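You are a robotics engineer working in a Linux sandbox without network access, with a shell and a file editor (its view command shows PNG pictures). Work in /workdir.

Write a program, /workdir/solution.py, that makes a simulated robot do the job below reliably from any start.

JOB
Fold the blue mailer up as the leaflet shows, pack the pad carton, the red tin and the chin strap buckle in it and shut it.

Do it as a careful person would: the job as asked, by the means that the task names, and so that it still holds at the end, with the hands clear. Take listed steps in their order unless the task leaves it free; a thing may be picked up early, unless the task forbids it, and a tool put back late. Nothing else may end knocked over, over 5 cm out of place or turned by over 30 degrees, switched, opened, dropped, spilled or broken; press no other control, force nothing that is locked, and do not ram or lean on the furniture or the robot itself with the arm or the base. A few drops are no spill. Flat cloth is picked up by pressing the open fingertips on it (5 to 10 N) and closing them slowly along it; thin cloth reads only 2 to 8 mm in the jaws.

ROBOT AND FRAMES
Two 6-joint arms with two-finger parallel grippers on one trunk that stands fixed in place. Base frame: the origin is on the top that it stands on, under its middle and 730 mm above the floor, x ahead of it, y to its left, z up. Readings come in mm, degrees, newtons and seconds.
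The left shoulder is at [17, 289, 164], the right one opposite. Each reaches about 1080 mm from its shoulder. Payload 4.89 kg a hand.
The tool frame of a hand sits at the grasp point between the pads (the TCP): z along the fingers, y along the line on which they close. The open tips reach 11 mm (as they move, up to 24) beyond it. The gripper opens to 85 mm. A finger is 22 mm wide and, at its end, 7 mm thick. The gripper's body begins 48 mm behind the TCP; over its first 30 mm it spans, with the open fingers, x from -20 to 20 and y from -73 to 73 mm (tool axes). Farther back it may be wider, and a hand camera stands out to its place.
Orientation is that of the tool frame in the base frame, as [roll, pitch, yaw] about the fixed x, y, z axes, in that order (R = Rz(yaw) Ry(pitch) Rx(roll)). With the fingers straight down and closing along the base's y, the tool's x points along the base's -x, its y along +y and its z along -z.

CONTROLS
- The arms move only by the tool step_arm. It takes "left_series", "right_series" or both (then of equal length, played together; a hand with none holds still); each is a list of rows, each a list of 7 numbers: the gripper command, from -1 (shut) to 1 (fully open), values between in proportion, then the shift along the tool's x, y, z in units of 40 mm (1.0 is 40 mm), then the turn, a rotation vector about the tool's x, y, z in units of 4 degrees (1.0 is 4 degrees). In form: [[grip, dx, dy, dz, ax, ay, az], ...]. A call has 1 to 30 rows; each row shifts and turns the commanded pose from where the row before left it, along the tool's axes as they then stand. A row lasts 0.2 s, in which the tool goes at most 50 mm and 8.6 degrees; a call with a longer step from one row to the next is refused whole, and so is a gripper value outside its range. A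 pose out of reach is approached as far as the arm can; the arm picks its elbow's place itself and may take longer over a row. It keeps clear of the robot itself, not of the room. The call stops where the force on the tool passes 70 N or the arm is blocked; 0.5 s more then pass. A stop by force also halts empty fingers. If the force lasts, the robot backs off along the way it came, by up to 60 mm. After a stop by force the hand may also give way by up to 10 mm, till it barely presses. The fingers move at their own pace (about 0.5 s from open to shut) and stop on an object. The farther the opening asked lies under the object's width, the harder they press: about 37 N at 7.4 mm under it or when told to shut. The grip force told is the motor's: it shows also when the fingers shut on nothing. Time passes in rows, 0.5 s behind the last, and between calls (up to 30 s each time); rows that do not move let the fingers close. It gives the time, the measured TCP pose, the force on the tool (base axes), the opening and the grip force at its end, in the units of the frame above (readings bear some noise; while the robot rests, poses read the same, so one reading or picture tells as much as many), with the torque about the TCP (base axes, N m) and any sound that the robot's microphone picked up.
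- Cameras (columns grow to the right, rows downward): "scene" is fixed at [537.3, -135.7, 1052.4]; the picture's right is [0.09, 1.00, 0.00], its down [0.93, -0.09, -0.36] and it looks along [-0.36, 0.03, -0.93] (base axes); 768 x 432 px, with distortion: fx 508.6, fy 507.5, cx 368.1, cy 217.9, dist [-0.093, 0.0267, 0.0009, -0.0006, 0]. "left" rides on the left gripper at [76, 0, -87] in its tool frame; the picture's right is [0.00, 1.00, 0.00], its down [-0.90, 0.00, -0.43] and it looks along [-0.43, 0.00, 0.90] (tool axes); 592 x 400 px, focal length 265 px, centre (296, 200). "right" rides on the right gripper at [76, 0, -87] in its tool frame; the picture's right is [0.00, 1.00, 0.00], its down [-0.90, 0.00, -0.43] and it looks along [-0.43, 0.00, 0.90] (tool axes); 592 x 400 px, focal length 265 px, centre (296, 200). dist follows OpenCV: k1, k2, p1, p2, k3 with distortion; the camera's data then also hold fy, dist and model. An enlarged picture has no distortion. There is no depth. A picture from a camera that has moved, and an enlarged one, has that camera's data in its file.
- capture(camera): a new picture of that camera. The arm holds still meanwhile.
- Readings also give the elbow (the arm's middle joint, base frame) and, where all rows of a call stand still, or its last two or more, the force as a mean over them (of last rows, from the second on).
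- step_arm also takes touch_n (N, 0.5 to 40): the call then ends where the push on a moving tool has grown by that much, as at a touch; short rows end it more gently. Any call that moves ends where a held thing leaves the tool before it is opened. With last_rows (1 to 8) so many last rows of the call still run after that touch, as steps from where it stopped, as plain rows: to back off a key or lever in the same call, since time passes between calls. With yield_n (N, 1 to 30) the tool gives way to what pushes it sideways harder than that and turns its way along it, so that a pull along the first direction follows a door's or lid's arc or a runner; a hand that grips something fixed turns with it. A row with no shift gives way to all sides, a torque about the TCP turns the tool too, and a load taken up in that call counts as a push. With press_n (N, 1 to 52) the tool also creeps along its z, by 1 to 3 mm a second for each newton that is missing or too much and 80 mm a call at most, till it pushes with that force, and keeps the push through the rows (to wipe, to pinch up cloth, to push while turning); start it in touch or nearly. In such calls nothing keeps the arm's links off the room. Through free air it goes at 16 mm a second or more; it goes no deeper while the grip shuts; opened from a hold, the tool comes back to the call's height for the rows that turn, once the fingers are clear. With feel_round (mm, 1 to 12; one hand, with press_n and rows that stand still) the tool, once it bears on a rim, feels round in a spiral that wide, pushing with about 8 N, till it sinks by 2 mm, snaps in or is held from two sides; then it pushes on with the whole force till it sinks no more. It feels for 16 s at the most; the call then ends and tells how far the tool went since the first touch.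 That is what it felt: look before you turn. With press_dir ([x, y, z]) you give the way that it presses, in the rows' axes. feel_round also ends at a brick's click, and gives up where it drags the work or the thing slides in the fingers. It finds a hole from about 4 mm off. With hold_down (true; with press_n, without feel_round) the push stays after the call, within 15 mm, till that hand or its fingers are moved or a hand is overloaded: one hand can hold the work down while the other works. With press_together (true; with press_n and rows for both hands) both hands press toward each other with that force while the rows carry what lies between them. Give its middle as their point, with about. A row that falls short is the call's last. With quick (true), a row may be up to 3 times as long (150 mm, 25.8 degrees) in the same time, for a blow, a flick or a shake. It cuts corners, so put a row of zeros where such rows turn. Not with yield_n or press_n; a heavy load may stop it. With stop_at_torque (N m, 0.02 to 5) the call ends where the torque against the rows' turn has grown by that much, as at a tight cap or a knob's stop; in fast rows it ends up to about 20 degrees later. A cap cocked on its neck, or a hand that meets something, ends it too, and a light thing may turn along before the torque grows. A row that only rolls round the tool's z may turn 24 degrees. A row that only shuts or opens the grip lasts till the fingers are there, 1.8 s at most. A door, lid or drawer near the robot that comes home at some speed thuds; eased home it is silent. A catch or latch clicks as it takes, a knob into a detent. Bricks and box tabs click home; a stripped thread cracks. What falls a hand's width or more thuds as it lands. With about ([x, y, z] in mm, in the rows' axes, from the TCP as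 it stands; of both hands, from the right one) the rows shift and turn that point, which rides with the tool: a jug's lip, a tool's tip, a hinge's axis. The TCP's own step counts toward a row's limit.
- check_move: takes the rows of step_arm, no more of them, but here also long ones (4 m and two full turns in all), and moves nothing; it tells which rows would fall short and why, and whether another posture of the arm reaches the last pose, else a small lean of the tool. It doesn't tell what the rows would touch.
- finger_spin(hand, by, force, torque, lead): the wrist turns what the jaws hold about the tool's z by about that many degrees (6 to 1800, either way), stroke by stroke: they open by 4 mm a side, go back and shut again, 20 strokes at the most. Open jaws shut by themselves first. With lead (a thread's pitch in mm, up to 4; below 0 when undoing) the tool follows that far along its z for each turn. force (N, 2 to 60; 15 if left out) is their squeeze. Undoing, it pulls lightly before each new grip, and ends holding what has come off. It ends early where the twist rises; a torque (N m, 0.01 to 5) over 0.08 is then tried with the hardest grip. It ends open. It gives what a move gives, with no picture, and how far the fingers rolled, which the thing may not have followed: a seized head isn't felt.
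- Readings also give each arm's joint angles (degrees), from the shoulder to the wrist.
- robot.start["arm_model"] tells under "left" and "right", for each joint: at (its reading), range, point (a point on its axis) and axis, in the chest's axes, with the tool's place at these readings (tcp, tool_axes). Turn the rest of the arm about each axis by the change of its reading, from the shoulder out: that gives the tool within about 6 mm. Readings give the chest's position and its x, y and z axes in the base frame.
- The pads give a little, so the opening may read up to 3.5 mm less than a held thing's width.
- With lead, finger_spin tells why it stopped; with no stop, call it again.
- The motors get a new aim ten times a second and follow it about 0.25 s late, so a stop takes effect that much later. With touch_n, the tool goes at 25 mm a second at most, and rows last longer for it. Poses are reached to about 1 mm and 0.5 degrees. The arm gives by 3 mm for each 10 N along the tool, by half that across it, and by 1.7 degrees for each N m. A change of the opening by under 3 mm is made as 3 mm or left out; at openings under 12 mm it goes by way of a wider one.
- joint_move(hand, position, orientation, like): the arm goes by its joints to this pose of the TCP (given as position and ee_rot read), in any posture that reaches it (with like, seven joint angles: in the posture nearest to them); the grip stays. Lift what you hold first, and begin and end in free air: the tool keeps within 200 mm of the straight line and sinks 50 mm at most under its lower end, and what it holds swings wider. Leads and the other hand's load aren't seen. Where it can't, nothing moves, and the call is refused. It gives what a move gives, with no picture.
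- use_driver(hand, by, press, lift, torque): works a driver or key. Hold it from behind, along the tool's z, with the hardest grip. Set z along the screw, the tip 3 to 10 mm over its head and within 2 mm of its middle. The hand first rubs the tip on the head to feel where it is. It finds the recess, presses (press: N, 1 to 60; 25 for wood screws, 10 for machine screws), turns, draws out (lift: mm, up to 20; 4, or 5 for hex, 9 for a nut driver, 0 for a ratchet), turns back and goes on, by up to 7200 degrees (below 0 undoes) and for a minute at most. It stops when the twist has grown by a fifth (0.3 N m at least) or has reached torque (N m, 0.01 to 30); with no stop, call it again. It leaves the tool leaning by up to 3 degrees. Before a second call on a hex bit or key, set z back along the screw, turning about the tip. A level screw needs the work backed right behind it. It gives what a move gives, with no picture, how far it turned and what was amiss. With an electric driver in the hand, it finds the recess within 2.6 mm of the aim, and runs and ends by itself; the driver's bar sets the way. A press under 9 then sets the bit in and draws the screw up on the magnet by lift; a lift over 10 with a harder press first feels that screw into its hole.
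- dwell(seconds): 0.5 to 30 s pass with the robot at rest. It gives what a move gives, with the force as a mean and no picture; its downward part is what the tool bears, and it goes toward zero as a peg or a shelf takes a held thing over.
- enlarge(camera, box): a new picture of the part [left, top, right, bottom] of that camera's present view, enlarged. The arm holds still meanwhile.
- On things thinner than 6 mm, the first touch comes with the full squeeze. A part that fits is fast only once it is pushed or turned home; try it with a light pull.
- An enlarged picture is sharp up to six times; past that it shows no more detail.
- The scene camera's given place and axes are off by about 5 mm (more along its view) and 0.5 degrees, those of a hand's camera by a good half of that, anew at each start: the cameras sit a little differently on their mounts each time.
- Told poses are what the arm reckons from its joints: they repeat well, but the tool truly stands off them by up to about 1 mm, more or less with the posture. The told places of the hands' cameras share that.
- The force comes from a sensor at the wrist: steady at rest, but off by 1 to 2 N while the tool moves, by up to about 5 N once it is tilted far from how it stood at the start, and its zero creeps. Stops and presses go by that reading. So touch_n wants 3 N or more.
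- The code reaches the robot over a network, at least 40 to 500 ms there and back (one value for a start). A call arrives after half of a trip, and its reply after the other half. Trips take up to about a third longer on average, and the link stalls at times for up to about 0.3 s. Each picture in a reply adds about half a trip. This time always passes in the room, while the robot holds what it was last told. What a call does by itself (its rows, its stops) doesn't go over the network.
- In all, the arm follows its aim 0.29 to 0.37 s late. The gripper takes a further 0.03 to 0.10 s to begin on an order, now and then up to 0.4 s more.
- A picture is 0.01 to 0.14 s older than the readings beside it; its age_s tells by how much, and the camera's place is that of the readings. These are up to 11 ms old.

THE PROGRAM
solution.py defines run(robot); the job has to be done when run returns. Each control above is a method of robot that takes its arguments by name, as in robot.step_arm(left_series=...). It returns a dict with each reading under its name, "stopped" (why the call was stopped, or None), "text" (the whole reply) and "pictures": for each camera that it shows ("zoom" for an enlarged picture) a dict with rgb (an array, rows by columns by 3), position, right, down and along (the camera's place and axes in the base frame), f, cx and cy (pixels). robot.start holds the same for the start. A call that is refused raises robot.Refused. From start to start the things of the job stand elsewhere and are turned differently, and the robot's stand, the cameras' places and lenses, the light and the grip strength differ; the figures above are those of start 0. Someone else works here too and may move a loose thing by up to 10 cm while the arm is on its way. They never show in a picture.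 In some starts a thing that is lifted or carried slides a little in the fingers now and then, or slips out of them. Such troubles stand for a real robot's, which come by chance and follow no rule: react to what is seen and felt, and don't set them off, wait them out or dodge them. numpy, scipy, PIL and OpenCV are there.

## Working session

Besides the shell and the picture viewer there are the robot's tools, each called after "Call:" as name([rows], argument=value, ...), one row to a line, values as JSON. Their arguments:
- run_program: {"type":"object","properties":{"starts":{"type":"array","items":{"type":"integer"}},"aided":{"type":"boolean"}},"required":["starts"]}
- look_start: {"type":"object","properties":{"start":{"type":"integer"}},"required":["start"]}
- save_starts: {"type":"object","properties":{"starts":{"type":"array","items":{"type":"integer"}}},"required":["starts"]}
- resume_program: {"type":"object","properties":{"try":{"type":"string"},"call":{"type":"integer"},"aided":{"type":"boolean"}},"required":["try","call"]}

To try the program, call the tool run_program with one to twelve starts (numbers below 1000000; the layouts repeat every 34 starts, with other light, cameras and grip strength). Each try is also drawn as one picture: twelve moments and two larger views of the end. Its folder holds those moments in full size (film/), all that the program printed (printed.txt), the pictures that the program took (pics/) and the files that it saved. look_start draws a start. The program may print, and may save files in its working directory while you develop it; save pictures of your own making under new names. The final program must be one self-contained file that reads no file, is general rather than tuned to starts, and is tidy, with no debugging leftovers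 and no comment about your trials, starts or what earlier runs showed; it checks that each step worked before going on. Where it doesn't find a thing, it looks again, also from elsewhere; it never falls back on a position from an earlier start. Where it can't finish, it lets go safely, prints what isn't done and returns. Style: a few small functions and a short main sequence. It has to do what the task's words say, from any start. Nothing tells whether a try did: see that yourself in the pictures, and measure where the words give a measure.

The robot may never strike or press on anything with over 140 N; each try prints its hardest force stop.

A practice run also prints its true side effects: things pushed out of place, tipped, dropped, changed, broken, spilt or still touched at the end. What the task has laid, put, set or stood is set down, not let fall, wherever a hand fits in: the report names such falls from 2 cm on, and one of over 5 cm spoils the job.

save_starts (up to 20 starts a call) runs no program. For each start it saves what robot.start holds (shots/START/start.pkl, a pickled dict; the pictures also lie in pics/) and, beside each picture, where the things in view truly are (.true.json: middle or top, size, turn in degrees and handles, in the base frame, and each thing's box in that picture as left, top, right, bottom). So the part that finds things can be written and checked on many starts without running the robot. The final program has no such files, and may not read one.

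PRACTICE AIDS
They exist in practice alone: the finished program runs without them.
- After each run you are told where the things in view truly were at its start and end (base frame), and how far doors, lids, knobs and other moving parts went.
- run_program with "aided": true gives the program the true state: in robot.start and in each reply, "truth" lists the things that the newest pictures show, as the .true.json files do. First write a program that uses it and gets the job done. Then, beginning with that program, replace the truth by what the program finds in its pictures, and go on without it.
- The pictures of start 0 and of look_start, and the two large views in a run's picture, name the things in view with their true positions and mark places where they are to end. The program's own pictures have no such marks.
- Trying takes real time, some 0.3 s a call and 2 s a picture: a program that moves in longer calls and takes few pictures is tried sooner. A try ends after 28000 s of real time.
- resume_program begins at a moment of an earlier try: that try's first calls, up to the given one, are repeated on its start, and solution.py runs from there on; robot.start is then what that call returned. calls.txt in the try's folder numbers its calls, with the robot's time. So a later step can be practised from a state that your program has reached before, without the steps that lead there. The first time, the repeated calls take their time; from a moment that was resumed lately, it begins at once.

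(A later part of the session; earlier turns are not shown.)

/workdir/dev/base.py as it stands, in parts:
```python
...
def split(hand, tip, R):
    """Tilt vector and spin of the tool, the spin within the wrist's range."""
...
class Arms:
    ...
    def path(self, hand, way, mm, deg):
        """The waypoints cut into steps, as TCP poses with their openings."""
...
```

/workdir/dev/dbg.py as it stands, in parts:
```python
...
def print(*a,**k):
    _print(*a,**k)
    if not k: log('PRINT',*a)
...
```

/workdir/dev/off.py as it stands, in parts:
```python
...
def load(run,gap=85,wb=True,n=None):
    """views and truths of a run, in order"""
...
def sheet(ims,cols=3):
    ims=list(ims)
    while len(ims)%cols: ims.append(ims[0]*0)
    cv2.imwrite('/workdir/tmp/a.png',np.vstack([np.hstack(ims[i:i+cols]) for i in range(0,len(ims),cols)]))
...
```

```bash
cd /workdir && cat dev/main.py dev/see.py
```

```text
def find_things(arms, box, items):
    for again in range(3):
        views = survey(arms, again)
        find_blank(box, views)
        agrees = fit(box, views, list(arms.mount.values()))
        log('survey',agrees.mean(),len(agrees),box.c,box.yaw,*arms.mount.values())
        if agrees.sum() > max(.45 * len(agrees), 100):
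            box.place(box.c, wrap(box.yaw, 90))
            box.edge = find_edge(views)
            return [search(arms, box, item, views) for item in items]
        for mount in arms.mount.values():
            mount[:] = 0
    raise Failed('the mailer is nowhere to be seen')


def fold(arms, box, action, side, angles):
    """Makes a fold, again if need be, till pictures show the creases at these angles."""
    for _ in range(4):
        attempt(arms, action, box, side)
        if persist(arms, folded, box, box.hand(side), angles):
            return
    raise Failed('the fold does not show')


def run(robot):
    robot=Spy(robot)
    arms, box = Arms(robot), Box()
    items = [Item('pad carton', 80, 48, (80, 48, 17), 'white', 'orange', (22, 0, 49), squeeze=5),
             Item('red tin', 44, 44, (44, 44, 17), 'red', 'red', (-25, 25, -52)),
             Item('chin strap buckle', 67, 37, (62, 30, 13), 'black', 'orange', (-11, -8, -11))]
    steps = [('finding the things', find_things, items),
             ('clearing the way', clear_way, items),
             ('raising the front wall', fold, raise_front, -1, {'front': 84, **pair('front ear', -9)}),
             ('raising the back wall', fold, raise_back, 1, {'back': 89, **pair('back ear', -19)}),
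             *[('turning ears in', fold, fold_ears, side, {'front': 76, 'back': 79, **parts(EARS, side, 84)}) for side in (1, -1)],
             ('rolling the right wall in', fold, fold_side, 1, {'front': 88, 'back': 88, **parts(EARS + ROLL, 1, 90)}),
             ('rolling the left wall in', fold, fold_side, -1, {'front': 90, 'back': 90, 'lid': -1, **parts(EARS + ROLL, -1, 90)}),
             *[(f'packing the {item.name}', pack, item, items[i + 1:]) for i, item in enumerate(items)],
             ('folding a wing', fold, fold_wing, -1, {('wing', -1): 91}),
             ('folding the tuck', fold, fold_tuck, 1, {'tuck': 67}),
             ('folding a wing', fold, fold_wing, 1, {('wing', 1): 91}),
             ('shutting the lid', fold, shut_lid, 1, {'front': 90, 'lid': 90, 'tuck': 90, **pair('wing', 90)}),
             ('pressing the lid home', press_lid, 1)]
    for i, (name, step, *arguments) in enumerate(steps):
        try:
            log('==',name)
            step(arms, box, *arguments)
        except (Failed, robot.Refused) as error:
            recover(arms, box)
            print(f'Stopped: {error}. Not done:', ', '.join(name for name, *_ in steps[i:]))
            return
    for hand in HANDS:
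        stand_off(arms, hand)
    print('The mailer is folded, packed and shut.')
    log('real',time.time()-robot.t0,arms.now['t'])


def ramp(value, zero, one):
    return np.clip((value - zero) / (one - zero), 0, 1)


class View:
    """A hand camera's picture. The mount's error, a shift (mm) and a turn (degrees), is shared by a hand's pictures."""

    def __init__(self, picture, gap, mount, gain):
        self.rgb = cv2.GaussianBlur((picture['rgb'] * gain).astype('f4'), (0, 0), .6)
        self.position, self.f, self.middle = A(picture['position']), picture['f'], A([picture['cx'], picture['cy']]) - .5
        self.axes, self.mount = A([picture[way] for way in ('right', 'down', 'along')]).T, mount
        row, column = np.indices(self.rgb.shape[:2])
        aside = np.abs(column - self.middle[0])
        self.clear = ((row < 218 + .42 * np.maximum(aside - 110, 0)) | (aside < gap - 18) & (row < 300)).astype('f4')
        red, green, blue = np.moveaxis(self.rgb + 4, 2, 0)
        self.cool, warm, light = (blue - red) / (blue + red), (red - green) / (red + green), red + green + blue
        wood = ((self.cool < -.04) & (self.cool > -.33) & (light > 120)).astype('f4') + 1e-3
        local = lambda image: cv2.blur(image * wood, (151, 151)) / cv2.blur(wood, (151, 151))
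        tint, light, yellow = self.cool - local(self.cool), light / local(light), (green - blue) / (green + blue)
        bluest = np.percentile(np.append(self.cool[self.cool > .2], [.4] * 500), 80)
        self.blue = ramp(self.cool - max(bluest - .24, .06), -.04, .04)
        self.red = ramp(warm, .05, .1) * ramp(warm - 1.5 * yellow, .04, .12)
        self.orange = ramp(tint, -.08, -.16) * ramp(warm - local(warm), .04, .1) * (1 - self.red)
        self.white = np.maximum(self.orange, ramp(tint, .025, .06) * ramp(light, .45, .65) * ramp(self.cool, .21, .13))
        self.black = np.maximum(self.orange, ramp(tint, .02, .07) * ramp(light, .95, .72) * ramp(self.cool, .21, .13))

    def eye(self):
        return self.position + self.axes @ self.mount[:3]

    def turn(self):
        return self.axes @ Rotation.from_rotvec(self.mount[3:], degrees=True).as_matrix()

    def pixels(self, points):
        d = (points - self.eye()) @ self.turn()
        return self.middle + self.f * d[..., :2] / np.maximum(d[..., 2:], 1)

    def rays(self, pixels):
        return np.insert((pixels - self.middle) / self.f, 2, 1, axis=-1) @ self.turn().T

    def read(self, image, pixels):
        return cv2.remap(image.astype('f4'), pixels.astype('f4'), None, cv2.INTER_LINEAR)

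    def plan(self, image, grid):
        """An image of this view laid on a grid of points, and where it is seen at all."""
        pixels = self.pixels(grid)
        return self.read(image, pixels), self.read(self.clear, pixels) > .99

    def shadow(self, points, z):
        """The places at height z that these points hide."""
        eye = self.eye()
        return eye + (points - eye) * (eye[2] - z) / np.maximum(eye[2] - points[:, 2:], 60)


def grid(x0, x1, y0, y1, z, step):
    x, y = np.meshgrid(np.arange(x0, x1, step), np.arange(y0, y1, step))
    return np.dstack([x, y, x * 0 + z])


def match(shade, points, shapes, yaws, ring, weight=1):
    """Score, place and yaw at which the shapes cover the shade best, with none of it in a ring round them."""
    step, found = points[0, 1, 0] - points[0, 0, 0], []
    for yaw in yaws:
        polygons = [polygon[:, :2] / step for polygon in shapes(yaw)]
        size = int(max(np.abs(polygon).max() for polygon in polygons) + ring / step + 2)
        inside = np.zeros((2 * size + 1,) * 2, np.uint8)
        for polygon in polygons:
            cv2.fillConvexPoly(inside, cv2.convexHull(np.round((polygon + size) * 16).astype(np.int32)), 1, shift=4)
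        around = (cv2.distanceTransform(1 - inside, cv2.DIST_L2, 3) <= ring / step) & (inside == 0)
        kernel = cv2.GaussianBlur((inside / inside.sum() - around / around.sum()).astype('f4'), (0, 0), 1.5)
        _, score, _, (i, j) = cv2.minMaxLoc(cv2.filter2D(shade.astype('f4'), -1, kernel) * weight)
        found.append((score, yaw, points[j, i, :2]))
    score, yaw, place = max(found, key=lambda entry: entry[0])
    return score, place, yaw


def mosaic(views, shade, points):
    """The mean of the views' shades on the grid; a neutral value where none sees it."""
    plans = [view.plan(shade(view), points) for view in views]
    return (sum(plan * seen for plan, seen in plans) + .003) / (sum(seen for _, seen in plans) + .01)


def render(view, pixels, box):
    """The number of the panel that should show at each pixel, and whether it is blue there."""
    rays = view.rays(pixels)
    depth, panel, blue = (np.full(rays.shape[:-1], nothing) for nothing in (np.inf, -1, False))
    for number, ((normals, offsets, printed), R, t) in enumerate(zip(SLABS, *frames(box.c, box.yaw, box.angles))):
        slope = rays @ R @ normals.T + 1e-12
        reach = (offsets - normals @ ((view.eye() - t) @ R)) / slope
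        enter = np.where(slope < 0, reach, 0)
        hit = enter.max(-1) < np.minimum(np.where(slope > 0, reach, np.inf).min(-1), depth)
        depth[hit], panel[hit], blue[hit] = enter[hit].max(-1), number, printed[enter[hit].argmax(-1)]
    return panel, blue


def visible_rim(view, box):
    """The rim points at which the blue should end in a view: their numbers, their pixels and the ways out there."""
    pixels, ahead = view.pixels(rim_points(box)), view.pixels(rim_points(box, ALONG))
    out = (ahead - pixels)[:, ::-1] * [1, -1] / (np.linalg.norm(ahead - pixels, axis=1, keepdims=True) + 1e-9)
    panel, blue = render(view, pixels[:, None] + out[:, None] * [[-3], [-.3], [.3], [3]], box)
    flip = ~blue[:, 1]
    out[flip], blue[flip] = -out[flip], blue[flip, ::-1]
    good = blue[:, 0] & blue[:, 1] & ~blue[:, 2] & (panel[:, 1:3] == OWNER[:, None]).any(1)
    good &= (view.read(view.clear, pixels[:, None] + out[:, None] * [[-4], [4]]) > .99).all(1)
    return np.flatnonzero(good), pixels[good], out[good]


def rim_offsets(view, pixels, out, reach):
    """How far out from each pixel the nearest end of the blue lies; nan where there is none within reach."""
    if not len(pixels):
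        return np.zeros(0)
    offsets = np.arange(-reach - 2, reach + 2.1, .5)
    line = pixels[:, None] + out[:, None] * offsets[:, None]
    blue = view.read(view.blue, line) > .5
    drop = np.maximum(-np.gradient(view.read(view.rgb[..., 2] - view.rgb[..., 0], line), axis=1), 0) ** 2
    ends = blue[:, :-4] & blue[:, 2:-2] & blue[:, 3:-1] & ~blue[:, 4:]
    nearest = np.where(ends, np.abs(offsets[4:]), 99).argmin(1)
    drop *= np.abs(offsets - offsets[4:][nearest, None]) < 2.1
    return np.where(ends.any(1), drop @ offsets / (drop.sum(1) + 1e-6), np.nan)


def fit(box, views, mounts=(), reaches=(12, 8, 5, 3, 2)):
    """Fits the box's place, its loose creases (those not at 0 or 90) and the mounts given to the edges seen.
    Tells for each rim point that should show whether it does."""
    names = [name for name in box.angles if box.angles[name] % 90]
    x = start = np.hstack([box.c[:2], box.yaw, [box.angles[name] for name in names], *mounts])
    sure = np.hstack([[.03] * 3, [.15] * len(names), [.3, .3, .3, 2, 2, 2] * len(mounts)])
    def misses(x):
        box.place(x[:2], x[2])
        box.angles.update(zip(names, x[3:]))
        for mount, values in zip(mounts, x[3 + len(names):].reshape(-1, 6)):
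            mount[:] = values
        points = rim_points(box)
        return np.hstack([np.sum((view.pixels(points[numbers]) - pixels) * out, 1) - offset
                          for view, (numbers, pixels, out), offset in zip(views, marks, offsets)])
    def costs(x):
        miss = np.nan_to_num(misses(x)) * 3 / reach
        return np.hstack([np.sign(miss) * np.sqrt(np.log1p(miss ** 2)), (x - start) * sure])
    for reach in reaches:
        marks = [visible_rim(view, box) for view in views]
        offsets = [rim_offsets(view, pixels, out, reach) for view, (_, pixels, out) in zip(views, marks)]
        x = least_squares(costs, x, max_nfev=12).x
        agrees = np.abs(misses(x)) < 1.5
    return agrees


def white_balance(rgb):
    """The gains that give the table, the warmest large part of a picture, the colour of pale wood."""
    pixels = rgb[rgb.sum(2) > 140]
    cool = pixels[:, 2] / (pixels[:, 0] + 1.)
    gain = A([186, 163, 124]) / np.median(pixels[cool <= np.percentile(cool, 14)], 0)
    return gain / gain.mean()


def picture(arms, hand):
    taken = arms.robot.capture(camera=hand)['pictures'][hand]
    if hand not in arms.gain:
        arms.gain[hand] = white_balance(taken['rgb'])
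    return View(taken, arms.opening(hand), arms.mount[hand], arms.gain[hand])


def survey(arms, again=0):
    """Pictures of the whole table from both hands, each from several sides; from other places each time again."""
    arms.move({hand: [above(arms.here(hand), 380), (A([430, SIGN[hand] * 250 - 40, 380]), DOWN, 85)] for hand in HANDS})
    views = []
    for hand, sign in SIGN.items():
        for x, y, z, heading, tilt in ((290, 190, 300, -90, 15), (310, 60, 180, 180, 0), (260, 60, 250, 90, 0), (400, 220, 330, 15, 20)):
            pose = grip((x + 12 * again, sign * (y - 15 * again) - 40, max(z, 280) if again else z, sign * heading, tilt), 85)
            arms.go(hand, pose, pose)
            views.append(picture(arms, hand))
    return views


def cover_blue(box, view):
    """Moves the box to where its silhouette roughly covers the blue in a view."""
    gain = cv2.resize((view.blue - .5) * view.clear, None, fx=.25, fy=.25, interpolation=cv2.INTER_AREA)
    def loss(x):
        covered = np.zeros(gain.shape, np.uint8)
        for outline in outlines(x[:2], x[2], box.angles):
            cv2.fillConvexPoly(covered, np.int32(view.pixels(outline) * 4), 1, shift=4)
        return -gain[covered > 0].sum()
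    x = A([*box.c[:2], box.yaw])
    for size in (1, .4):
        x = minimize(loss, x, method='Nelder-Mead', options={'initial_simplex': x + size * np.eye(4, 3) * [50, 50, 20], 'xatol': .5, 'fatol': 9}).x
    box.place(x[:2], x[2])


def refit(box, view):
    """Fits the box to one view, from afar if need be; gives how far it has moved, or None if it does not show."""
    centre, yaw, angles = box.c, box.yaw, box.angles
    for afar in (False, True):
        if afar:
            cover_blue(box, view)
        box.angles = dict(angles)
        box.agrees = fit(box, [view])
        box.seen, box.angles = box.angles, angles
        if box.agrees.sum() > max(.4 * len(box.agrees), 25):
            return np.linalg.norm(box.c - centre) + 2 * abs(box.yaw - yaw)
        box.place(centre, yaw)


def view_box(arms, box, hand, v, z, tilt=0):
    """A picture of the box from above. The other hand stands off unless it is holding the box."""
    if other(hand) not in arms.pressed:
        stand_off(arms, other(hand))
    rise(arms, hand)
    pose = roomiest(hand, box, [box.at([box.side(hand) * 60, v - back, z], lean(Y, tilt, rot(Z, turn) @ -Y), 85)
                                for back in (0, 35, 70, 110) for turn in (0, -20, 20)], 5)
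    arms.go(hand, pose, pose)
    return picture(arms, hand)


def look(arms, box, hand):
    """Fits the box anew and gives the picture. Fails if the box is being held in a wrong place."""
    for v, up in ((25, 0), (25, 0), (0, 60), (45, 40), (25, 0)):
        view = view_box(arms, box, hand, v, HIGH + up)
        moved = refit(box, view)
        lookinfo(arms,box,hand,moved)
        if moved is not None and moved < 20:
            return view
        if moved is not None and other(hand) in arms.pressed:
            break
    raise Failed('the mailer is not where it should be')


def support(box, view, name):
    """The share of the edges carried by a crease that show where they should."""
    numbers, pixels, out = visible_rim(view, box)
    turned = rim_points(box, angles={**box.angles, name: box.angles[name] + 30})
    carried = np.linalg.norm(turned - rim_points(box), axis=1)[numbers] > 10
    return np.isfinite(rim_offsets(view, pixels[carried], out[carried], 3)).mean() if carried.sum() > 5 else 1


def left_behind(box, view, name):
    """The share of blue in the part of a view that a crease's panels would cover only if it were flat."""
    pixels, flat = grid(0, view.blue.shape[1], 0, view.blue.shape[0], 0, 5)[..., :2], copy.copy(box)
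    flat.angles = {**box.angles, name: 0}
    only = (render(view, pixels, flat)[0] >= 0) & (render(view, pixels, box)[0] < 0) & (view.read(view.clear, pixels) > .99)
    return view.read(view.blue, pixels)[only].sum() / (only.sum() + 5)


def stands(box, view, name):
    """Whether the last fit found a crease at its angle, and the view bears that out."""
    seen = copy.copy(box)
    seen.angles = box.seen
    return abs(box.seen[name] - box.angles[name]) < 15 and support(seen, view, name) > .5 and left_behind(seen, view, name) < .3


def folded(arms, box, hand, angles):
    """Whether a picture shows the creases at these angles; if so, the box takes them over."""
    stand_off(arms, hand)
    stand_off(arms, other(hand))
    centre, yaw, before = box.c, box.yaw, box.angles
    for pose in ((110, 200, 35), (90, 220, 25)) if angles.get('lid') == 90 else ((25, HIGH), (45, HIGH + 30)):
        view = view_box(arms, box, hand, *pose)
        box.angles = {**before, **angles}
        moved = refit(box, view)
        lookinfo(arms,box,hand,moved,angles,view)
        if moved is not None and box.agrees.mean() > .55 and all(stands(box, view, name) for name in angles if angles[name] > 0):
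            return True
        box.angles = before
        box.place(centre, yaw)
    look(arms, box, hand)
    return False


def find_blank(box, views):
    points = grid(-250, 560, -550, 500, 3, 5)
    score, place, yaw = match(mosaic(views, lambda view: view.blue, points), points,
                              lambda yaw: outlines((0, 0), yaw, {}), range(0, 360, 3), 20)
    box.place(place, yaw)
    return score


def find_edge(views):
    """The x of the table's far edge."""
    points = grid(280, 500, -400, 400, 0, 2)
    cool = mosaic(views, lambda view: np.minimum(view.cool, .08), points)
    return points[0, np.median(cool[:, 6:] - cool[:, :-6], 0).argmax() + 3, 0]
```

```bash
cd /workdir && cat dev/caps.py dev/off.py dev/dbg.py; ls runs/097_start1/pics | tail -50 | tr '\n' ' '; sed -n 60,135p runs/097_start1/log.txt | cut -c1-200
```

```text
import json,glob,os,sys
r=sys.argv[1]; lo,hi=map(int,sys.argv[2:4])
calls=[l.split() for l in open(r+'/calls.txt') if l[0].isdigit()]
caps=[(int(c[0]),c[1]) for c in calls if c[3]=='capture']
fs=sorted(glob.glob(r+'/pics/*.json'))[3:]
print('; '.join(f"{n} {float(t):.0f}s {os.path.basename(f)[:5]} {[round(v) for v in json.load(open(f))['position']]}" for (n,t),f in zip(caps,fs) if lo<=n<=hi))
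"""offline helpers: from off import *"""
import sys,json,glob,os,time
exec(''.join(open(f'/workdir/dev/{f}.py').read() for f in('base','model','see','items','fold','lid')))
np.set_printoptions(suppress=True,precision=2,linewidth=200)
def load(run,gap=85,wb=True,n=None):
    """views and truths of a run, in order"""
    run=sorted(glob.glob(f'/workdir/runs/{run}*'))[0]; M={h:np.zeros(6) for h in HANDS}; V=[]; G={}
    TT=[json.loads(l) for l in open(run+'/truth.txt')] if os.path.exists(run+'/truth.txt') else []
    fs=[f for f in sorted(glob.glob(run+'/pics/*.png'),key=lambda f:int(os.path.basename(f).split('_')[0])) if '000_' not in f and('left' in f or 'right' in f)]
    for i,f in enumerate(fs[:n]):
        p=json.load(open(f[:-4]+'.json')); p['rgb']=cv2.imread(f)[:,:,::-1]; h='left' if 'left' in f else 'right'
        G.setdefault(h,white_balance(p['rgb']) if wb else np.ones(3)); v=View(p,gap,M[h],G[h]); v.gain=G[h]; v.file=f; v.hand=h; v.T={t['name']:t for t in TT[i][1]} if len(TT)==len(fs) else {}; V.append(v)
    return V,M
def draw(view,box,s=1):
    im=cv2.resize(cv2.imread(view.file),None,fx=s,fy=s,interpolation=cv2.INTER_CUBIC)
    n,px,out=visible_rim(view,box); o=rim_offsets(view,px,out,3)
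    for p,d in zip(px,o): cv2.circle(im,np.round(((p+.5)*s-.5)*16).astype(int).tolist(),int(16*1.2),(0,0,255) if not np.isfinite(d) else (0,255,0) if abs(d)<1.2 else (0,255,255),-1,cv2.LINE_AA,4)
    cv2.putText(im,os.path.basename(view.file)[:-4],(3,16),0,.55,(0,0,255),2)
    return im
def sheet(ims,cols=3):
    ims=list(ims)
    while len(ims)%cols: ims.append(ims[0]*0)
    cv2.imwrite('/workdir/tmp/a.png',np.vstack([np.hstack(ims[i:i+cols]) for i in range(0,len(ims),cols)]))
NAMES={'front wall':'front','back wall':'back','lid':'lid','tuck flap':'tuck'}
for sd,w in((-1,'left'),(1,'right')):
    NAMES.update({f'{w} {a}':(b,sd) for a,b in(('front ear',)*2,('back ear',)*2,('outer wall','outer'),('wall top','ridge'),('inner wall','inner'),('lid wing','wing'))})
def truebox(V,k):
    """true box in view k, with the angles last seen"""
    b=Box()
    for v in V[:k+1]:
        for n,t in v.T.items():
            if n=='blue mailer': b.place(t['centre'],t['yaw'])
            elif n[12:] in NAMES and n.startswith('blue'): b.angles[NAMES[n[12:]]]=t['now']
    return b
def calibrated(run,**k):
    V,M=load(run,**k); box=Box(); find_blank(box,V[:8]); fit(box,V[:8],list(M.values()),(12,8,5,3,2)); return V
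def idx(V,call): return [int(os.path.basename(v.file).split('_')[0]) for v in V].index(call)

# ---------------- development helpers
import time,json
np.set_printoptions(suppress=True,precision=1,linewidth=200)
def log(*a):
    with open('log.txt','a') as f: print(*a,file=f)
def fm(v): return '['+' '.join(f'{x:.1f}' for x in v)+']'
def short(n):
    n=n[12:]
    for a,b in(('left ','l'),('right ','r'),('front ear','FE'),('back ear','BE'),('outer wall','O'),('wall top','T'),('inner wall','I'),('lid wing','W'),('front wall','F'),('back wall','B')): n=n.replace(a,b)
    return n
class Spy:
    def __init__(s,robot):
        s.r=robot; s.start=robot.start; s.Refused=robot.Refused; s.T={}; s.n=0; s.note(robot.start); s.t0=time.time()
    def note(s,r):
        s.last=r.get('truth') or []
        for t in s.last:
            o=s.T.get(t['name'])
            if o and not t['name'].startswith('blue mailer ') and np.linalg.norm(A(o['centre'])-t['centre'])>6: log('  MOVED',s.n,t['name'],o['centre'],o.get('yaw'),'->',t['centre'],t.get('yaw'),t.get('tilt'))
            s.T[t['name']]=t
    def __getattr__(s,k):
        def f(**kw):
            r=getattr(s.r,k)(**kw); s.n+=1; s.note(r)
            if k in('capture','enlarge') and s.last:
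                with open('truth.txt','a') as fh: print(json.dumps([s.n,s.last]),file=fh)
            if r.get('stopped') and 'as was asked' not in r['stopped']: log('  STOP',s.n,r['stopped'][:140])
            if r.get('heard'): log('  HEARD',s.n,r['heard'])
            for l in r['text'].split('\n'):
                if l and k!='check_move' and l.split(':')[0].strip() not in r and not l.startswith('stopped') and k not in('capture','enlarge') or 'sound' in l or 'out of reach' in l: log('  NOTE',s.n,l[:200])
            return r
        return f
    def parts(s):
        o=[];m=''
        for t in s.last:
            if t['name']=='blue mailer': m=f"M{fm(t['centre'])} {t['yaw']} tilt {t['tilt']}"
            elif t['name'].startswith('blue') and 'now' in t and abs(t['now'])>.6: o.append(f"{short(t['name'])}={t['now']:.0f}")
        return m+' '+' '.join(sorted(o))
_print=print
def print(*a,**k):
    _print(*a,**k)
    if not k: log('PRINT',*a)
def lookinfo(arms,box,hand,moved,angles=None,before=None):
    m=[t for t in arms.robot.last if t['name']=='blue mailer']; e=''
    if m: m=m[0]; e=f"err {fm(box.c[:2]-m['centre'][:2])} {wrap(2*(box.yaw-m['yaw']))/2:.1f}"
    else: e=f'{fm(box.c[:2])} {box.yaw:.1f}'
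    if angles:
        seen=copy.copy(box); seen.angles=box.seen
        e+=' '+' '.join(f"{n if isinstance(n,str) else ''.join(w[0] for w in n[0].split())}={box.seen[n]:.0f}:{support(seen,before,n):.2f}:{left_behind(seen,before,n):.2f}" for n in angles if angles[n]>0)
    log(f"#{arms.robot.n} {'CHECK' if angles else 'LOOK'} {hand[0]} t={arms.now['t']:.0f} mv {moved and round(moved,1)} {box.agrees.mean():.2f}/{len(box.agrees)} {e} |",arms.robot.parts())
def show(arms,box,tag,hs='lr'):
    log(f"#{arms.robot.n} {tag} t={arms.now['t']:.0f}",*[f"{h[0]}{fm(box.R.T@(arms.tip(h)-box.c))} F{fm(box.R.T@A(arms.now[h+'_contact_force']))} g{arms.now[h+'_finger_gap']:.1f}" for h in HANDS if h[0] in hs],'|',arms.robot.parts())
def snap(arms,box,cam='scene',P=(0,20,50),w=260):
    rb=arms.robot
    if cam=='scene':
        if not hasattr(box,'cam'): box.cam=rb.start.get('pictures',{}).get('scene') or rb.capture(camera='scene')['pictures']['scene']
        p=box.cam; d=box.c+box.R@A(P,float)-p['position']; z=d@p['along']
        u,v=p['cx']+p['f']*(d@p['right'])/z,p['cy']+p['f']*(d@p['down'])/z
        hh=w*432/768; l=int(max(0,min(768-w,u-w/2))); t=int(max(0,min(432-hh,v-hh/2)))
        rb.enlarge(camera='scene',box=[l,t,int(l+w),int(t+hh)])
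    else: rb.capture(camera=cam)
    log(f'#{rb.n} snap',rb.parts())
def true_frame(arms,box):
    rb=arms.robot
    if not any(t['name']=='blue mailer' for t in rb.last): rb.capture(camera='scene')
    m=rb.T['blue mailer']; box.c=A([*m['centre'][:2],0.]); yaw=m['yaw']
    if abs((yaw-box.yaw+180)%360-180)>90: yaw+=180
    box.place(box.c,yaw)
def angs(arms,*names):
    P={short(p['name']):p['now'] for p in arms.robot.last if 'now' in p and p['name'].startswith('blue')}
    return ' '.join(f'{k}={P[k]:.1f}' for k in names if k in P)
def resumed(robot):
    robot=Spy(robot); arms=Arms(robot); box=Box(); box.place((0,0),-72); true_frame(arms,box); box.edge=400 if box.c[0]>300 else 350
    arms.gap={h:arms.gap[h]*(arms.gap[h]>10) for h in HANDS}
    return arms,box
def state(arms,box,hand,*names):
    log(arms.robot.n,f"t={arms.now['t']:.0f}",fm(box.R.T@(arms.tip(hand)-box.c)),'F',fm(box.R.T@A(arms.now[hand+'_contact_force'])),'g',arms.opening(hand),angs(arms,*names))
604_right.json 604_right.png 606_right.json 606_right.png 612_right.json 612_right.png 617_left.json 617_left.png 620_right.json 620_right.png 623_left.json 623_left.png 625_left.json 625_left.png 627_left.json 627_left.png 629_left.json 629_left.png 631_right.json 631_right.png 633_right.json 633_right.png 635_right.json 635_right.png 637_right.json 637_right.png 643_right.json 643_right.png 648_left.json 648_left.png 651_right.json 651_right.png 654_left.json 654_left.png 656_left.json 656_left.png 658_left.json 658_left.png 660_left.json 660_left.png 662_right.json 662_right.png 664_right.json 664_right.png 666_right.json 666_right.png 668_right.json 668_right.png 669_scene.json 669_scene.png hold pad carton [  12.  -265.     0.   128.5   25. ] 48 [ 293.  -320.     0.    98.5   25. ]
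  find pad carton 0.43 [  12 -266] 128.5 0
#224 gripped 15.2 t=541 r[118.7 -307.1 9.1] F[-0.4 0.1 0.1] g47.6 | M[272.0 -63.0 2.0] -73.0 tilt 0 F=89 lFE=90 rBE=90 rFE=90 rI=91 rO=90 rT=88
  MOVED 225 pad carton [11.0, -265.0, 11.0] -52.0 -> [293.0, -317.0, 35.0] -82.0 0
  MOVED 226 pad carton [293.0, -317.0, 35.0] -82.0 -> [292.0, -318.0, 9.0] -82.0 0
   set [ 292.8 -320.6    6.6] 47.6
  find pad carton 0.55 [ 291. -319.] 100.0 0
   in box at [249.9 -56.2] 173.0039491057845
hold pad carton [ 291. -319.    0.  100.   15.] 48 None
  find pad carton 0.65 [ 290. -319.] 98.5 0
#237 gripped 15.3 t=572 r[249.9 -57.2 7.6] F[0.2 0.1 -0.3] g47.6 | M[272.0 -63.0 2.0] -73.0 tilt 0 B=89 F=89 lid=-1 rBE=90 rFE=90 rI=91 rO=90 rT=88 rW=1
  MOVED 238 pad carton [290.0, -319.0, 11.0] -81.0 -> [273.0, -216.0, 131.0] 19.0 0
  MOVED 239 pad carton [273.0, -216.0, 131.0] 19.0 -> [295.0, -198.0, 9.0] 16.0 0
  HEARD 239 thud
DROP #240 u0 121 pad carton at [135.3 -17.0 9.0] yaw 89 tilt 0
PRINT The pad carton has slipped from the fingers.
#246 LOOK l t=588 mv 0.6 0.94/148 err [-0.6 -0.4] -0.1 | M[272.0 -63.0 2.0] -73.0 tilt 0 B=89 F=89 lI=90 lO=90 lT=90 lid=-1 rI=91 rT=88 rW=1
#249 LOOK r t=594 mv 0.4 0.96/126 err [-0.4 -0.3] -0.0 | M[272.0 -63.0 2.0] -73.0 tilt 0 B=89 F=89 lT=90 lid=-1 rFE=90 rI=91 rO=90 rT=88 rW=1
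  wall [3.9 2.8] [232.4  21.8] [267.4  49.8]
  wall [33.7 33.2] [ 286.9 -166.3] [ 321.9 -171.3]
  find pad carton 0.59 [ 294 -200] 16.0 0
   in box at [137.3 -18.5] 89.03533342552373
#271 gripped t=640 r[27.9 -55.8 31.2] F[-0.2 -0.3 0.4] g2.8 | M[273.0 -63.0 3.0] -73.0 tilt 0 B=89 F=89 lI=90 lO=90 lT=89 rI=91 rO=90 rT=88 rW=1
  MOVED 272 blue mailer [273.0, -63.0, 3.0] -73.0 -> [271.0, 12.0, 3.0] -72.0 1
#276 LOOK r t=649 mv 1.4 0.96/153 err [0.0 -0.1] 0.2 | M[271.0 11.0 2.0] -72.0 tilt 0 B=89 F=89 lI=90 lT=89 rI=91 rO=90 rT=88 rW=1
hold pad carton [ 294. -200.    0.  106.   15.] 80 [ 273. -240.    0.   76.   15.]
  find pad carton 0.52 [ 291 -199] 13.0 0
#283 gripped 11.5 t=664 r[206.0 -45.4 8.0] F[-0.1 0.1 -0.1] g79.6 | M[271.0 11.0 2.0] -72.0 tilt 0 B=89 F=89 lI=90 rFE=90 rI=91 rO=90 rT=88 rW=1
  MOVED 284 pad carton [292.0, -198.0, 12.0] 15.0 -> [274.0, -239.0, 35.0] -12.0 0
  MOVED 285 pad carton [274.0, -239.0, 35.0] -12.0 -> [274.0, -239.0, 9.0] -12.0 0
   set [ 273.5 -239.7    5. ] 79.6
  find pad carton 0.4 [ 268. -238.] 155.5 0
#293 LOOK l t=684 mv 0.9 0.94/123 err [0.5 -0.4] 0.1 | M[271.0 11.0 2.0] -72.0 tilt 0 B=89 F=89 lI=90 lO=90 lT=89 rI=91 rT=88 rW=1
#296 LOOK r t=689 mv 0.7 0.98/122 err [0.1 0.0] 0.1 | M[271.0 11.0 2.0] -72.0 tilt 0 B=89 F=89 lT=89 rFE=90 rI=91 rO=90 rT=88 rW=1
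  wall [4.4 3.7] [266.1 118.5] [232.1  89.5]
  wall [32.  23.4] [330.2 -98.5] [330.2 -92.5]
  find pad carton 0.74 [ 273 -240] 167.5 0
   in box at [239.1 -76.4] -120.63780341950587
hold pad carton [ 273.  -240.     0.   347.5   15. ] 48 None
  find pad carton 0.72 [ 272 -238] 167.5 0
#321 gripped 14.6 t=747 r[236.2 -77.3 7.3] F[-0.3 0.4 0.3] g47.6 | M[271.0 11.0 2.0] -72.0 tilt 0 B=89 F=89 lFE=90 rI=91 rO=90 rT=88 rW=1
  MOVED 322 pad carton [274.0, -238.0, 11.0] -12.0 -> [270.0, -215.0, 131.0] -162.0 0
  MOVED 323 pad carton [270.0, -215.0, 131.0] -162.0 -> [295.0, -106.0, 9.0] -162.0 0
DROP #324 u0 101 pad carton at [118.6 -13.7 9.0] yaw -90 tilt 0
PRINT The pad carton has slipped from the fingers.
#330 LOOK l t=766 mv 0.5 0.95/123 err [0.3 -0.3] 0.1 | M[271.0 11.0 2.0] -72.0 tilt 0 B=89 F=89 lFE=90 lI=90 lO=90 lT=89 rT=88 rW=1
#333 LOOK r t=771 mv 1.0 0.97/151 err [-0.4 -0.0] 0.2 | M[271.0 11.0 2.0] -72.0 tilt 0 B=89 F=89 lT=89 rFE=90 rI=91 rO=90 rT=88 rW=1
  wall [4.4 3.8] [265.6 119.5] [232.6  89.5]
  wall [35.6 37. ] [327.7 -93.5] [287.7 -95.5]
  find pad carton 0.59 [ 294 -108] 17.5 0
   in box at [120.4 -14.9] 89.33774827336305
#355 gripped t=817 r[27.8 -56.8 30.8] F[0.2 0.0 1.1] g2.8 | M[271.0 11.0 3.0] -72.0 tilt 1 B=90 F=90 lI=90 lO=90 lT=89 rI=91 rO=90 rT=88 rW=1
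  MOVED 356 blue mailer [271.0, 11.0, 3.0] -72.0 -> [271.0, -60.0, 3.0] -72.0 1
  MOVED 356 pad carton [295.0, -106.0, 9.0] -162.0 -> [299.0, -176.0, 9.0] -162.0 0
#360 LOOK r t=826 mv 0.4 0.97/128 err [0.0 0.3] 0.1 | M[271.0 -60.0 2.0] -72.0 tilt 0 B=90 F=90 lI=90 lT=89 rI=91 rO=90 rT=88 rW=1
hold pad carton [ 294.  -108.     0.   107.5   35. ] 80 [ 113.  -180.     0.   167.5   35. ]
  MOVED 363 blue mailer [271.0, -60.0, 2.0] -72.0 -> [273.0, -58.0, 12.0] -73.0 11
  find pad carton 0.16 [ 226 -212] 97.0 0
  MOVED 365 blue mailer [273.0, -58.0, 12.0] -73.0 -> [288.0, -42.0, 2.0] -87.0 0
#369 LOOK l t=848 mv 50.3 0.48/169 err [-7.5 -0.9] -0.4 | M[288.0 -42.0 2.0] -87.0 tilt 0 B=90 F=90 lI=90 lO=90 lT=89 rI=91 rT=88 rW=1
#371 LOOK l t=850 mv 7.9 0.96/114 err [-0.1 -0.5] -0.6 | M[288.0 -42.0 2.0] -87.0 tilt 0 B=90 F=90 lI=90 lO=90 lT=89 rI=91 rT=88 rW=1
#374 LOOK r t=855 mv 1.1 0.97/154 err [-0.4 -1.1] -0.4 | M[288.0 -42.0 2.0] -87.0 tilt 0 B=90 F=90 lT=89 rFE=90 rI=91 rO=90 rT=88 rW=1
  wall [17.8 21.9] [314.5  74.8] [308.5  71.8]
  wall [29.2 40.4] [ 310.6 -157. ] [ 293.6 -165. ]
  find pad carton 0.59 [ 297 -178] 17.5 0
   in box at [135.2   3.4] 104.93807579051577
#396 gripped t=902 r[28.0 -56.5 30.9] F[0.3 -0.2 0.6] g2.8 | M[288.0 -42.0 3.0] -87.0 tilt 1 B=90 F=90 lI=90 lO=90 lT=89 rI=91 rO=90 rT=88 rW=1
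  MOVED 397 blue mailer [288.0, -42.0, 3.0] -87.0 -> [272.0, 10.0, 4.0] -72.0 1
#401 LOOK r t=911 mv 1.1 0.99/152 err [-0.2 -0.2] -0.1 | M[272.0 10.0 2.0] -72.0 tilt 0 B=90 F=90 lI=90 lT=89 rI=91 rO=90 rT=88 rW=1
hold pad carton [ 297.  -178.     0.   197.5   15. ] 48 None
  find pad carton 0.14 [ 360 -233] 82.0 0
#410 LOOK l t=926 mv 0.2 0.94/125 err [-0.1 -0.3] -0.2 | M[272.0 10.0 2.0] -72.0 tilt 0 B=90 F=90 lI=90 lO=90 lT=89 rI=91 rT=88 rW=1
#413 LOOK r t=931 mv 0.8 0.97/123 err [-0.6 -0.1] -0.0 | M[272.0 10.0 2.0] -72.0 tilt 0 B=90 F=90 lT=89 rFE=90 rI=91 rO=90 rT=88 rW=1
  wall [4.9 3.9] [259.6 124.5] [231.6  88.5]
  wall [30.7 21.1] [ 326.2 -102.7] [330.2 -90.7]
  find pad carton 0.67 [ 298 -177] 19.0 0
```

```bash
cd /workdir && python3 dev/caps.py runs/097_start1 395 420 && cat > tmp/v1.py <<'E'
import sys; sys.path.insert(0,'/workdir/dev')
from off import *
V,M=load('097_start1')
k=[i for i,v in enumerate(V) if int(os.path.basename(v.file).split('_')[0]) in map(int,sys.argv[1:])]
ims=[]
for i in k:
    v=V[i]; print(v.file,v.gain)
    ims+= [cv2.imread(v.file), np.clip(v.rgb,0,255).astype('u1')[:,:,::-1].copy(), cv2.cvtColor((v.white*255).astype('u1'),cv2.COLOR_GRAY2BGR)]
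sheet(ims)
E
```

```text
401 911s 452_r [240, -63, 348]; 405 918s 456_r [177, -215, 173]; 410 926s 461_l [204, 54, 350]; 413 931s 464_r [239, -63, 349]; 416 938s 467_l [302, 38, 384]; 418 942s 470_l [245, 7, 384]; 420 946s 472_l [273, 83, 384]
```

```bash
cd /workdir && python3 tmp/v1.py 456 464
```

```text
/workdir/runs/097_start1/pics/456_right.png [1.27 0.95 0.79]
/workdir/runs/097_start1/pics/464_right.png [1.27 0.95 0.79]
```

View /workdir/tmp/a.png

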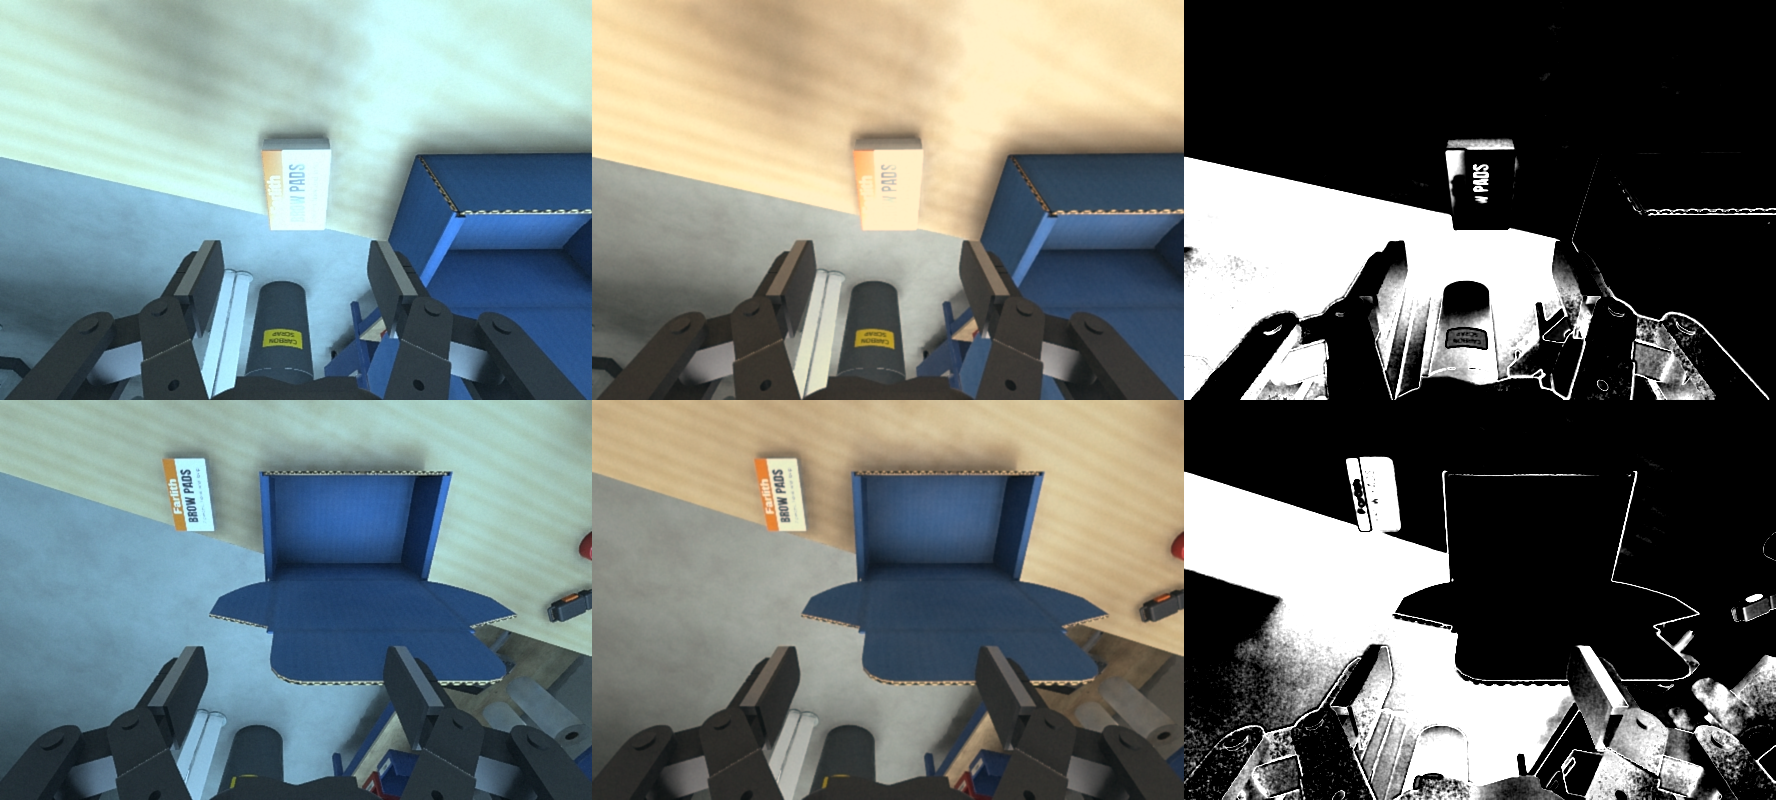

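```bash
cd /workdir && ls -t tmp/*.py | head -12; python3 - <<'E'
import cv2,numpy as np
im=cv2.imread('runs/097_start1/pics/456_right.png')[:,:,::-1]
for n,(x,y) in dict(carton=(318,200),carton2=(315,160),wood=(420,80),wood2=(360,180),wood3=(200,160),wood4=(450,20),floor=(100,250)).items(): print(n,im[y-2:y+3,x-2:x+3].reshape(-1,3).mean(0),im[y-2:y+3,x-2:x+3].reshape(-1,3).std(0).round(1))
E
for f in $(ls -t tmp/*.py | head -6); do echo "--- $f"; head -c 1500 $f; done
```

```text
tmp/v1.py
tmp/reach.py
tmp/plan.py
tmp/holds.py
tmp/drops.py
tmp/wb.py
tmp/cast.py
tmp/final_v5.py
tmp/final_v4.py
tmp/final_v3.py
tmp/final_v2.py
tmp/t7.py
carton [231.16 254.52 254.52] [3.8 1.2 1.2]
carton2 [233.2  254.72 254.68] [2.1 0.8 0.6]
wood [207.36 254.4  251.92] [1.3 0.8 1.7]
wood2 [194.8  233.   224.28] [1.5 2.2 2.2]
wood3 [200.8  240.52 227.28] [2.1 2.6 3.7]
wood4 [205.   251.56 244.68] [1.2 1.7 2.3]
floor [115.6  154.28 176.28] [1.5 1.5 1.7]
--- tmp/v1.py
import sys; sys.path.insert(0,'/workdir/dev')
from off import *
V,M=load('097_start1')
k=[i for i,v in enumerate(V) if int(os.path.basename(v.file).split('_')[0]) in map(int,sys.argv[1:])]
ims=[]
for i in k:
    v=V[i]; print(v.file,v.gain)
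    ims+= [cv2.imread(v.file), np.clip(v.rgb,0,255).astype('u1')[:,:,::-1].copy(), cv2.cvtColor((v.white*255).astype('u1'),cv2.COLOR_GRAY2BGR)]
sheet(ims)
--- tmp/reach.py
"""best access over the left part of the table"""
import sys,glob,json
D=sys.argv[1]; exec(''.join(open(f'/workdir/{D}/{f}.py').read() for f in('base','model','see','items','fold','lid')))
box=Box(); box.edge=350; box.place(box.stand(),-72); box.angles={'front':90,'back':90,'lid':-1,**parts(EARS+ROLL,1,90),**parts(EARS+ROLL,-1,90)}
for x in (330,290,250,210):
    row=[]
    for y in (220,260,300,340,380,420):
        c=''
        for yaw in (0,50,100,140):
            it=Item('b',67,37); it.c,it.yaw=A([x,y]),yaw
            try: pose,w,to=choose_hold(it,[],free_floor([Item('box', 330, 260).outline(box.c, box.yaw)]),box,True); c+=f'{min(round(access("left",box,pose)),9):3d}'
            except Failed: c+='  X'
        row.append(c)
    print(x,' |'.join(row),flush=True)
--- tmp/plan.py
"""holds chosen on all layouts: python3 plan.py DEVDIR"""
import sys,glob,json
D=sys.argv[1]; exec(''.join(open(f'/workdir/{D}/{f}.py').read() for f in('base','model','see','items','fold','lid')))
log=lambda *a:0
np.set_printoptions(suppress=True,precision=0,linewidth=200)
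E400={2,4,8,10,13,14,16,19,23,25,27,28,32,33}
for n in range(34):
    T={t['name']:t for f in glob.glob(f'/workdir/shots/{n}/pics/*.true.json') for t in json.load(open(f))['things']}
    box=Box(); box.edge=400 if n in E400 else 350; box.place(T['blue mailer']['centre'],wrap(T['blue mailer']['yaw'],90))
    items=[Item('pad carton', 80, 48),Item('red tin', 44, 44),Item('chin strap buckle', 67, 37)]; items=[i for i in items if i.name in T]
    for i in items: i.c,i.yaw=A(T[i.name]['centre'][:2]),T[i.name]['yaw']
    def move_item(arms,box,item,others,far,packing):
        pose,w,to=choose_hold(item,others,far,box,packing); print(n,item.name[-6:],'P' if packing else 'C',pose[3:],w,None if to is None else to[[0,1,3]],round(access(item.hand(),box,pose)))
        if to is not None: item.c,item.yaw=to[:2],item.yaw+to[3]-pose[3]
        return to is None
    try:
        clear_way(None,box,items); box.place(box.stand(),-72); box.angles={'front':90,'back':90,'lid':-1,**parts(EARS+ROLL,1,90),**parts(EARS+ROLL,-1,90)}
        for k,i in enumerate(items):
            for _ in range(4):
                if move_item(None,box,i,items[k+1:],free_floor([Item('box', 330, 260).outline(box.c, box.yaw)]),True): break
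    excep--- tmp/holds.py
import sys; sys.path[:0]=['/workdir/dev']
from off import *
import kin
IT={'carton':Item('pad carton', 80, 48, (80, 48, 17), 'white', 'orange',(22, 0, 49)),'tin':Item('red tin', 44, 44, (44, 44, 17), 'red', 'red',(-25, 25, -52)),'buckle':Item('chin strap buckle', 67, 37, (62, 30, 13), 'black', 'orange',(-11, -8, -11))}
for edge in (350,400):
    box=Box(); box.edge=edge; box.angles={'front':90,'back':90,'lid':-1,**parts(EARS+ROLL,1,90),**parts(EARS+ROLL,-1,90)}
    for aside in (0,70,-70):
        box.place(box.stand()+[0,aside],-72)
        print(edge,aside,'front grip',[round(elbow_room(h,box.at(*front_grip(box,box.side(h),0)),edge)) for h in HANDS],[round(elbow_room(h,above(box.at(*front_grip(box,box.side(h),0)),250),edge)) for h in HANDS])
    for name,u,v,yaw,z in [('carton',121,0,90,0),('carton',135,-20,90,0),('carton',152,0,99,0),('carton',175,-15,60,0),('carton',90,-10,90,66),('carton',-90,-10,90,66),('carton',-121,-10,90,0),('carton',-150,-10,80,0),('tin',-119,-10,0,0),('tin',-150,-20,0,0),('tin',-178,-10,0,0),('tin',-185,-10,0,0),('tin',-90,-10,0,66),('buckle',-116,-15,90,0),('buckle',-122,30,90,0),('buckle',-140,-40,20,0),('buckle',-90,-10,90,66)]:
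        box.place(box.stand(),-72); it=IT[name]; it.c=(box.c+box.R@[u,v,0])[:2]; it.yaw=yaw-72; it.z=z
        box.place(box.stand()+[0,70*np.sign(u)*(z==0 and abs(u)<180)],-72)
        try:
            pose,w,to=choose_hold(it,[],free_floor([Item('box',330,260).outline(box.c,box.yaw)]),box,True); h=it.hand()
           --- tmp/drops.py
import sys; sys.path[:0]=['/workdir/dev']
from off import *
import re
cv2.setNumThreads(1)
log=lambda *a:0
import off; off.log=log
IT={'pad carton':Item('pad carton', 80, 48, (80, 48, 17), 'white', 'orange'),'red tin':Item('red tin', 44, 44, (44, 44, 17), 'red', 'red'),'chin strap buckle':Item('chin strap buckle', 67, 37, (62, 30, 13), 'black', 'orange')}
def one(f):
    p=json.load(open(f[:-4]+'.json')); p['rgb']=cv2.imread(f)[:,:,::-1]; h='left' if 'left' in f else 'right'; v=View(p,85,M[h],G0[h]); v.file=f; return v
for n in sys.argv[1:]:
    run=f'096_start{n}'; V,M=load(run,n=8); b0=Box(); find_blank(b0,V); fit(b0,V,list(M.values())); G0={v.hand:v.gain for v in V}; calls=[json.loads(l)[0] for l in open(f'/workdir/runs/{run}/truth.txt')]
    caps=[l.split() for l in open(f'/workdir/runs/{run}/calls.txt')]; 
    js=sorted([f for f in glob.glob(f'/workdir/runs/{run}/pics/*.png') if '000_' not in f],key=lambda f:int(os.path.basename(f).split('_')[0]))
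    callof=dict(zip(js,[int(c[0]) for c in caps if c[3]=='capture']))
    TT={json.loads(l)[0]:{t['name']:t for t in json.loads(l)[1]} for l in open(f'/workdir/runs/{run}/truth.txt')}
    edge=find_edge(V[:8])
    for l in open(f'/workdir/runs/{run}/log.txt'):
        m=re.match(r'DROP #(\d+) u0 \S+ (.*) at \[(.*?)\] yaw (\S+) tilt (\S+)',l)
        if not m: continue
        k=int(m[1]); it=IT[m[2]]; it.slipped=True; d=A(m[3].split(),float)
        W=[one(f) for f in [f for f in js if callof[f]>k and 'scene' not in f][:9]]; T=--- tmp/wb.py
import sys; sys.path[:0]=['/workdir/dev']
from off import *
import pickle
cv2.setNumThreads(1)
seen=pickle.load(open('/workdir/tmp/seen.pkl','rb'))
def truth(n):
    T={}
    for f in glob.glob(f'/workdir/shots/{n%34}/pics/*.true.json'):
        for t in json.load(open(f))['things']: T[t['name']]=t
    return T
items=[Item('pad carton', 80, 48, (80, 48, 17), 'white', 'orange'),Item('red tin', 44, 44, (44, 44, 17), 'red', 'red'),Item('chin strap buckle', 67, 37, (62, 30, 13), 'black', 'orange')]
for n in map(int,sys.argv[1:]):
    T=truth(n); out=f'{n:4d}'
    for wb in (False,True):
        V,M=load(os.path.basename(seen[n][0]),wb=wb,n=8); box=Box(); find_blank(box,V); ag=fit(box,V,list(M.values())); e=find_edge(V)
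        out+=f' | {ag.mean():.2f} {e:.0f}'
        for it in items:
            F=sorted([locate(v,it,(-30,e,-530,530),e) for v in V],key=lambda f:-f[0]); c=A(T[it.name]['centre'][:2]) if it.name in T else F[0][1]
            good=max([f[0] for f in F if np.linalg.norm(f[1]-c)<15],default=0); bad=max([f[0] for f in F if np.linalg.norm(f[1]-c)>=15],default=0)
            out+=f'  {good:.2f}/{bad:.2f}'
    print(out,flush=True)
```

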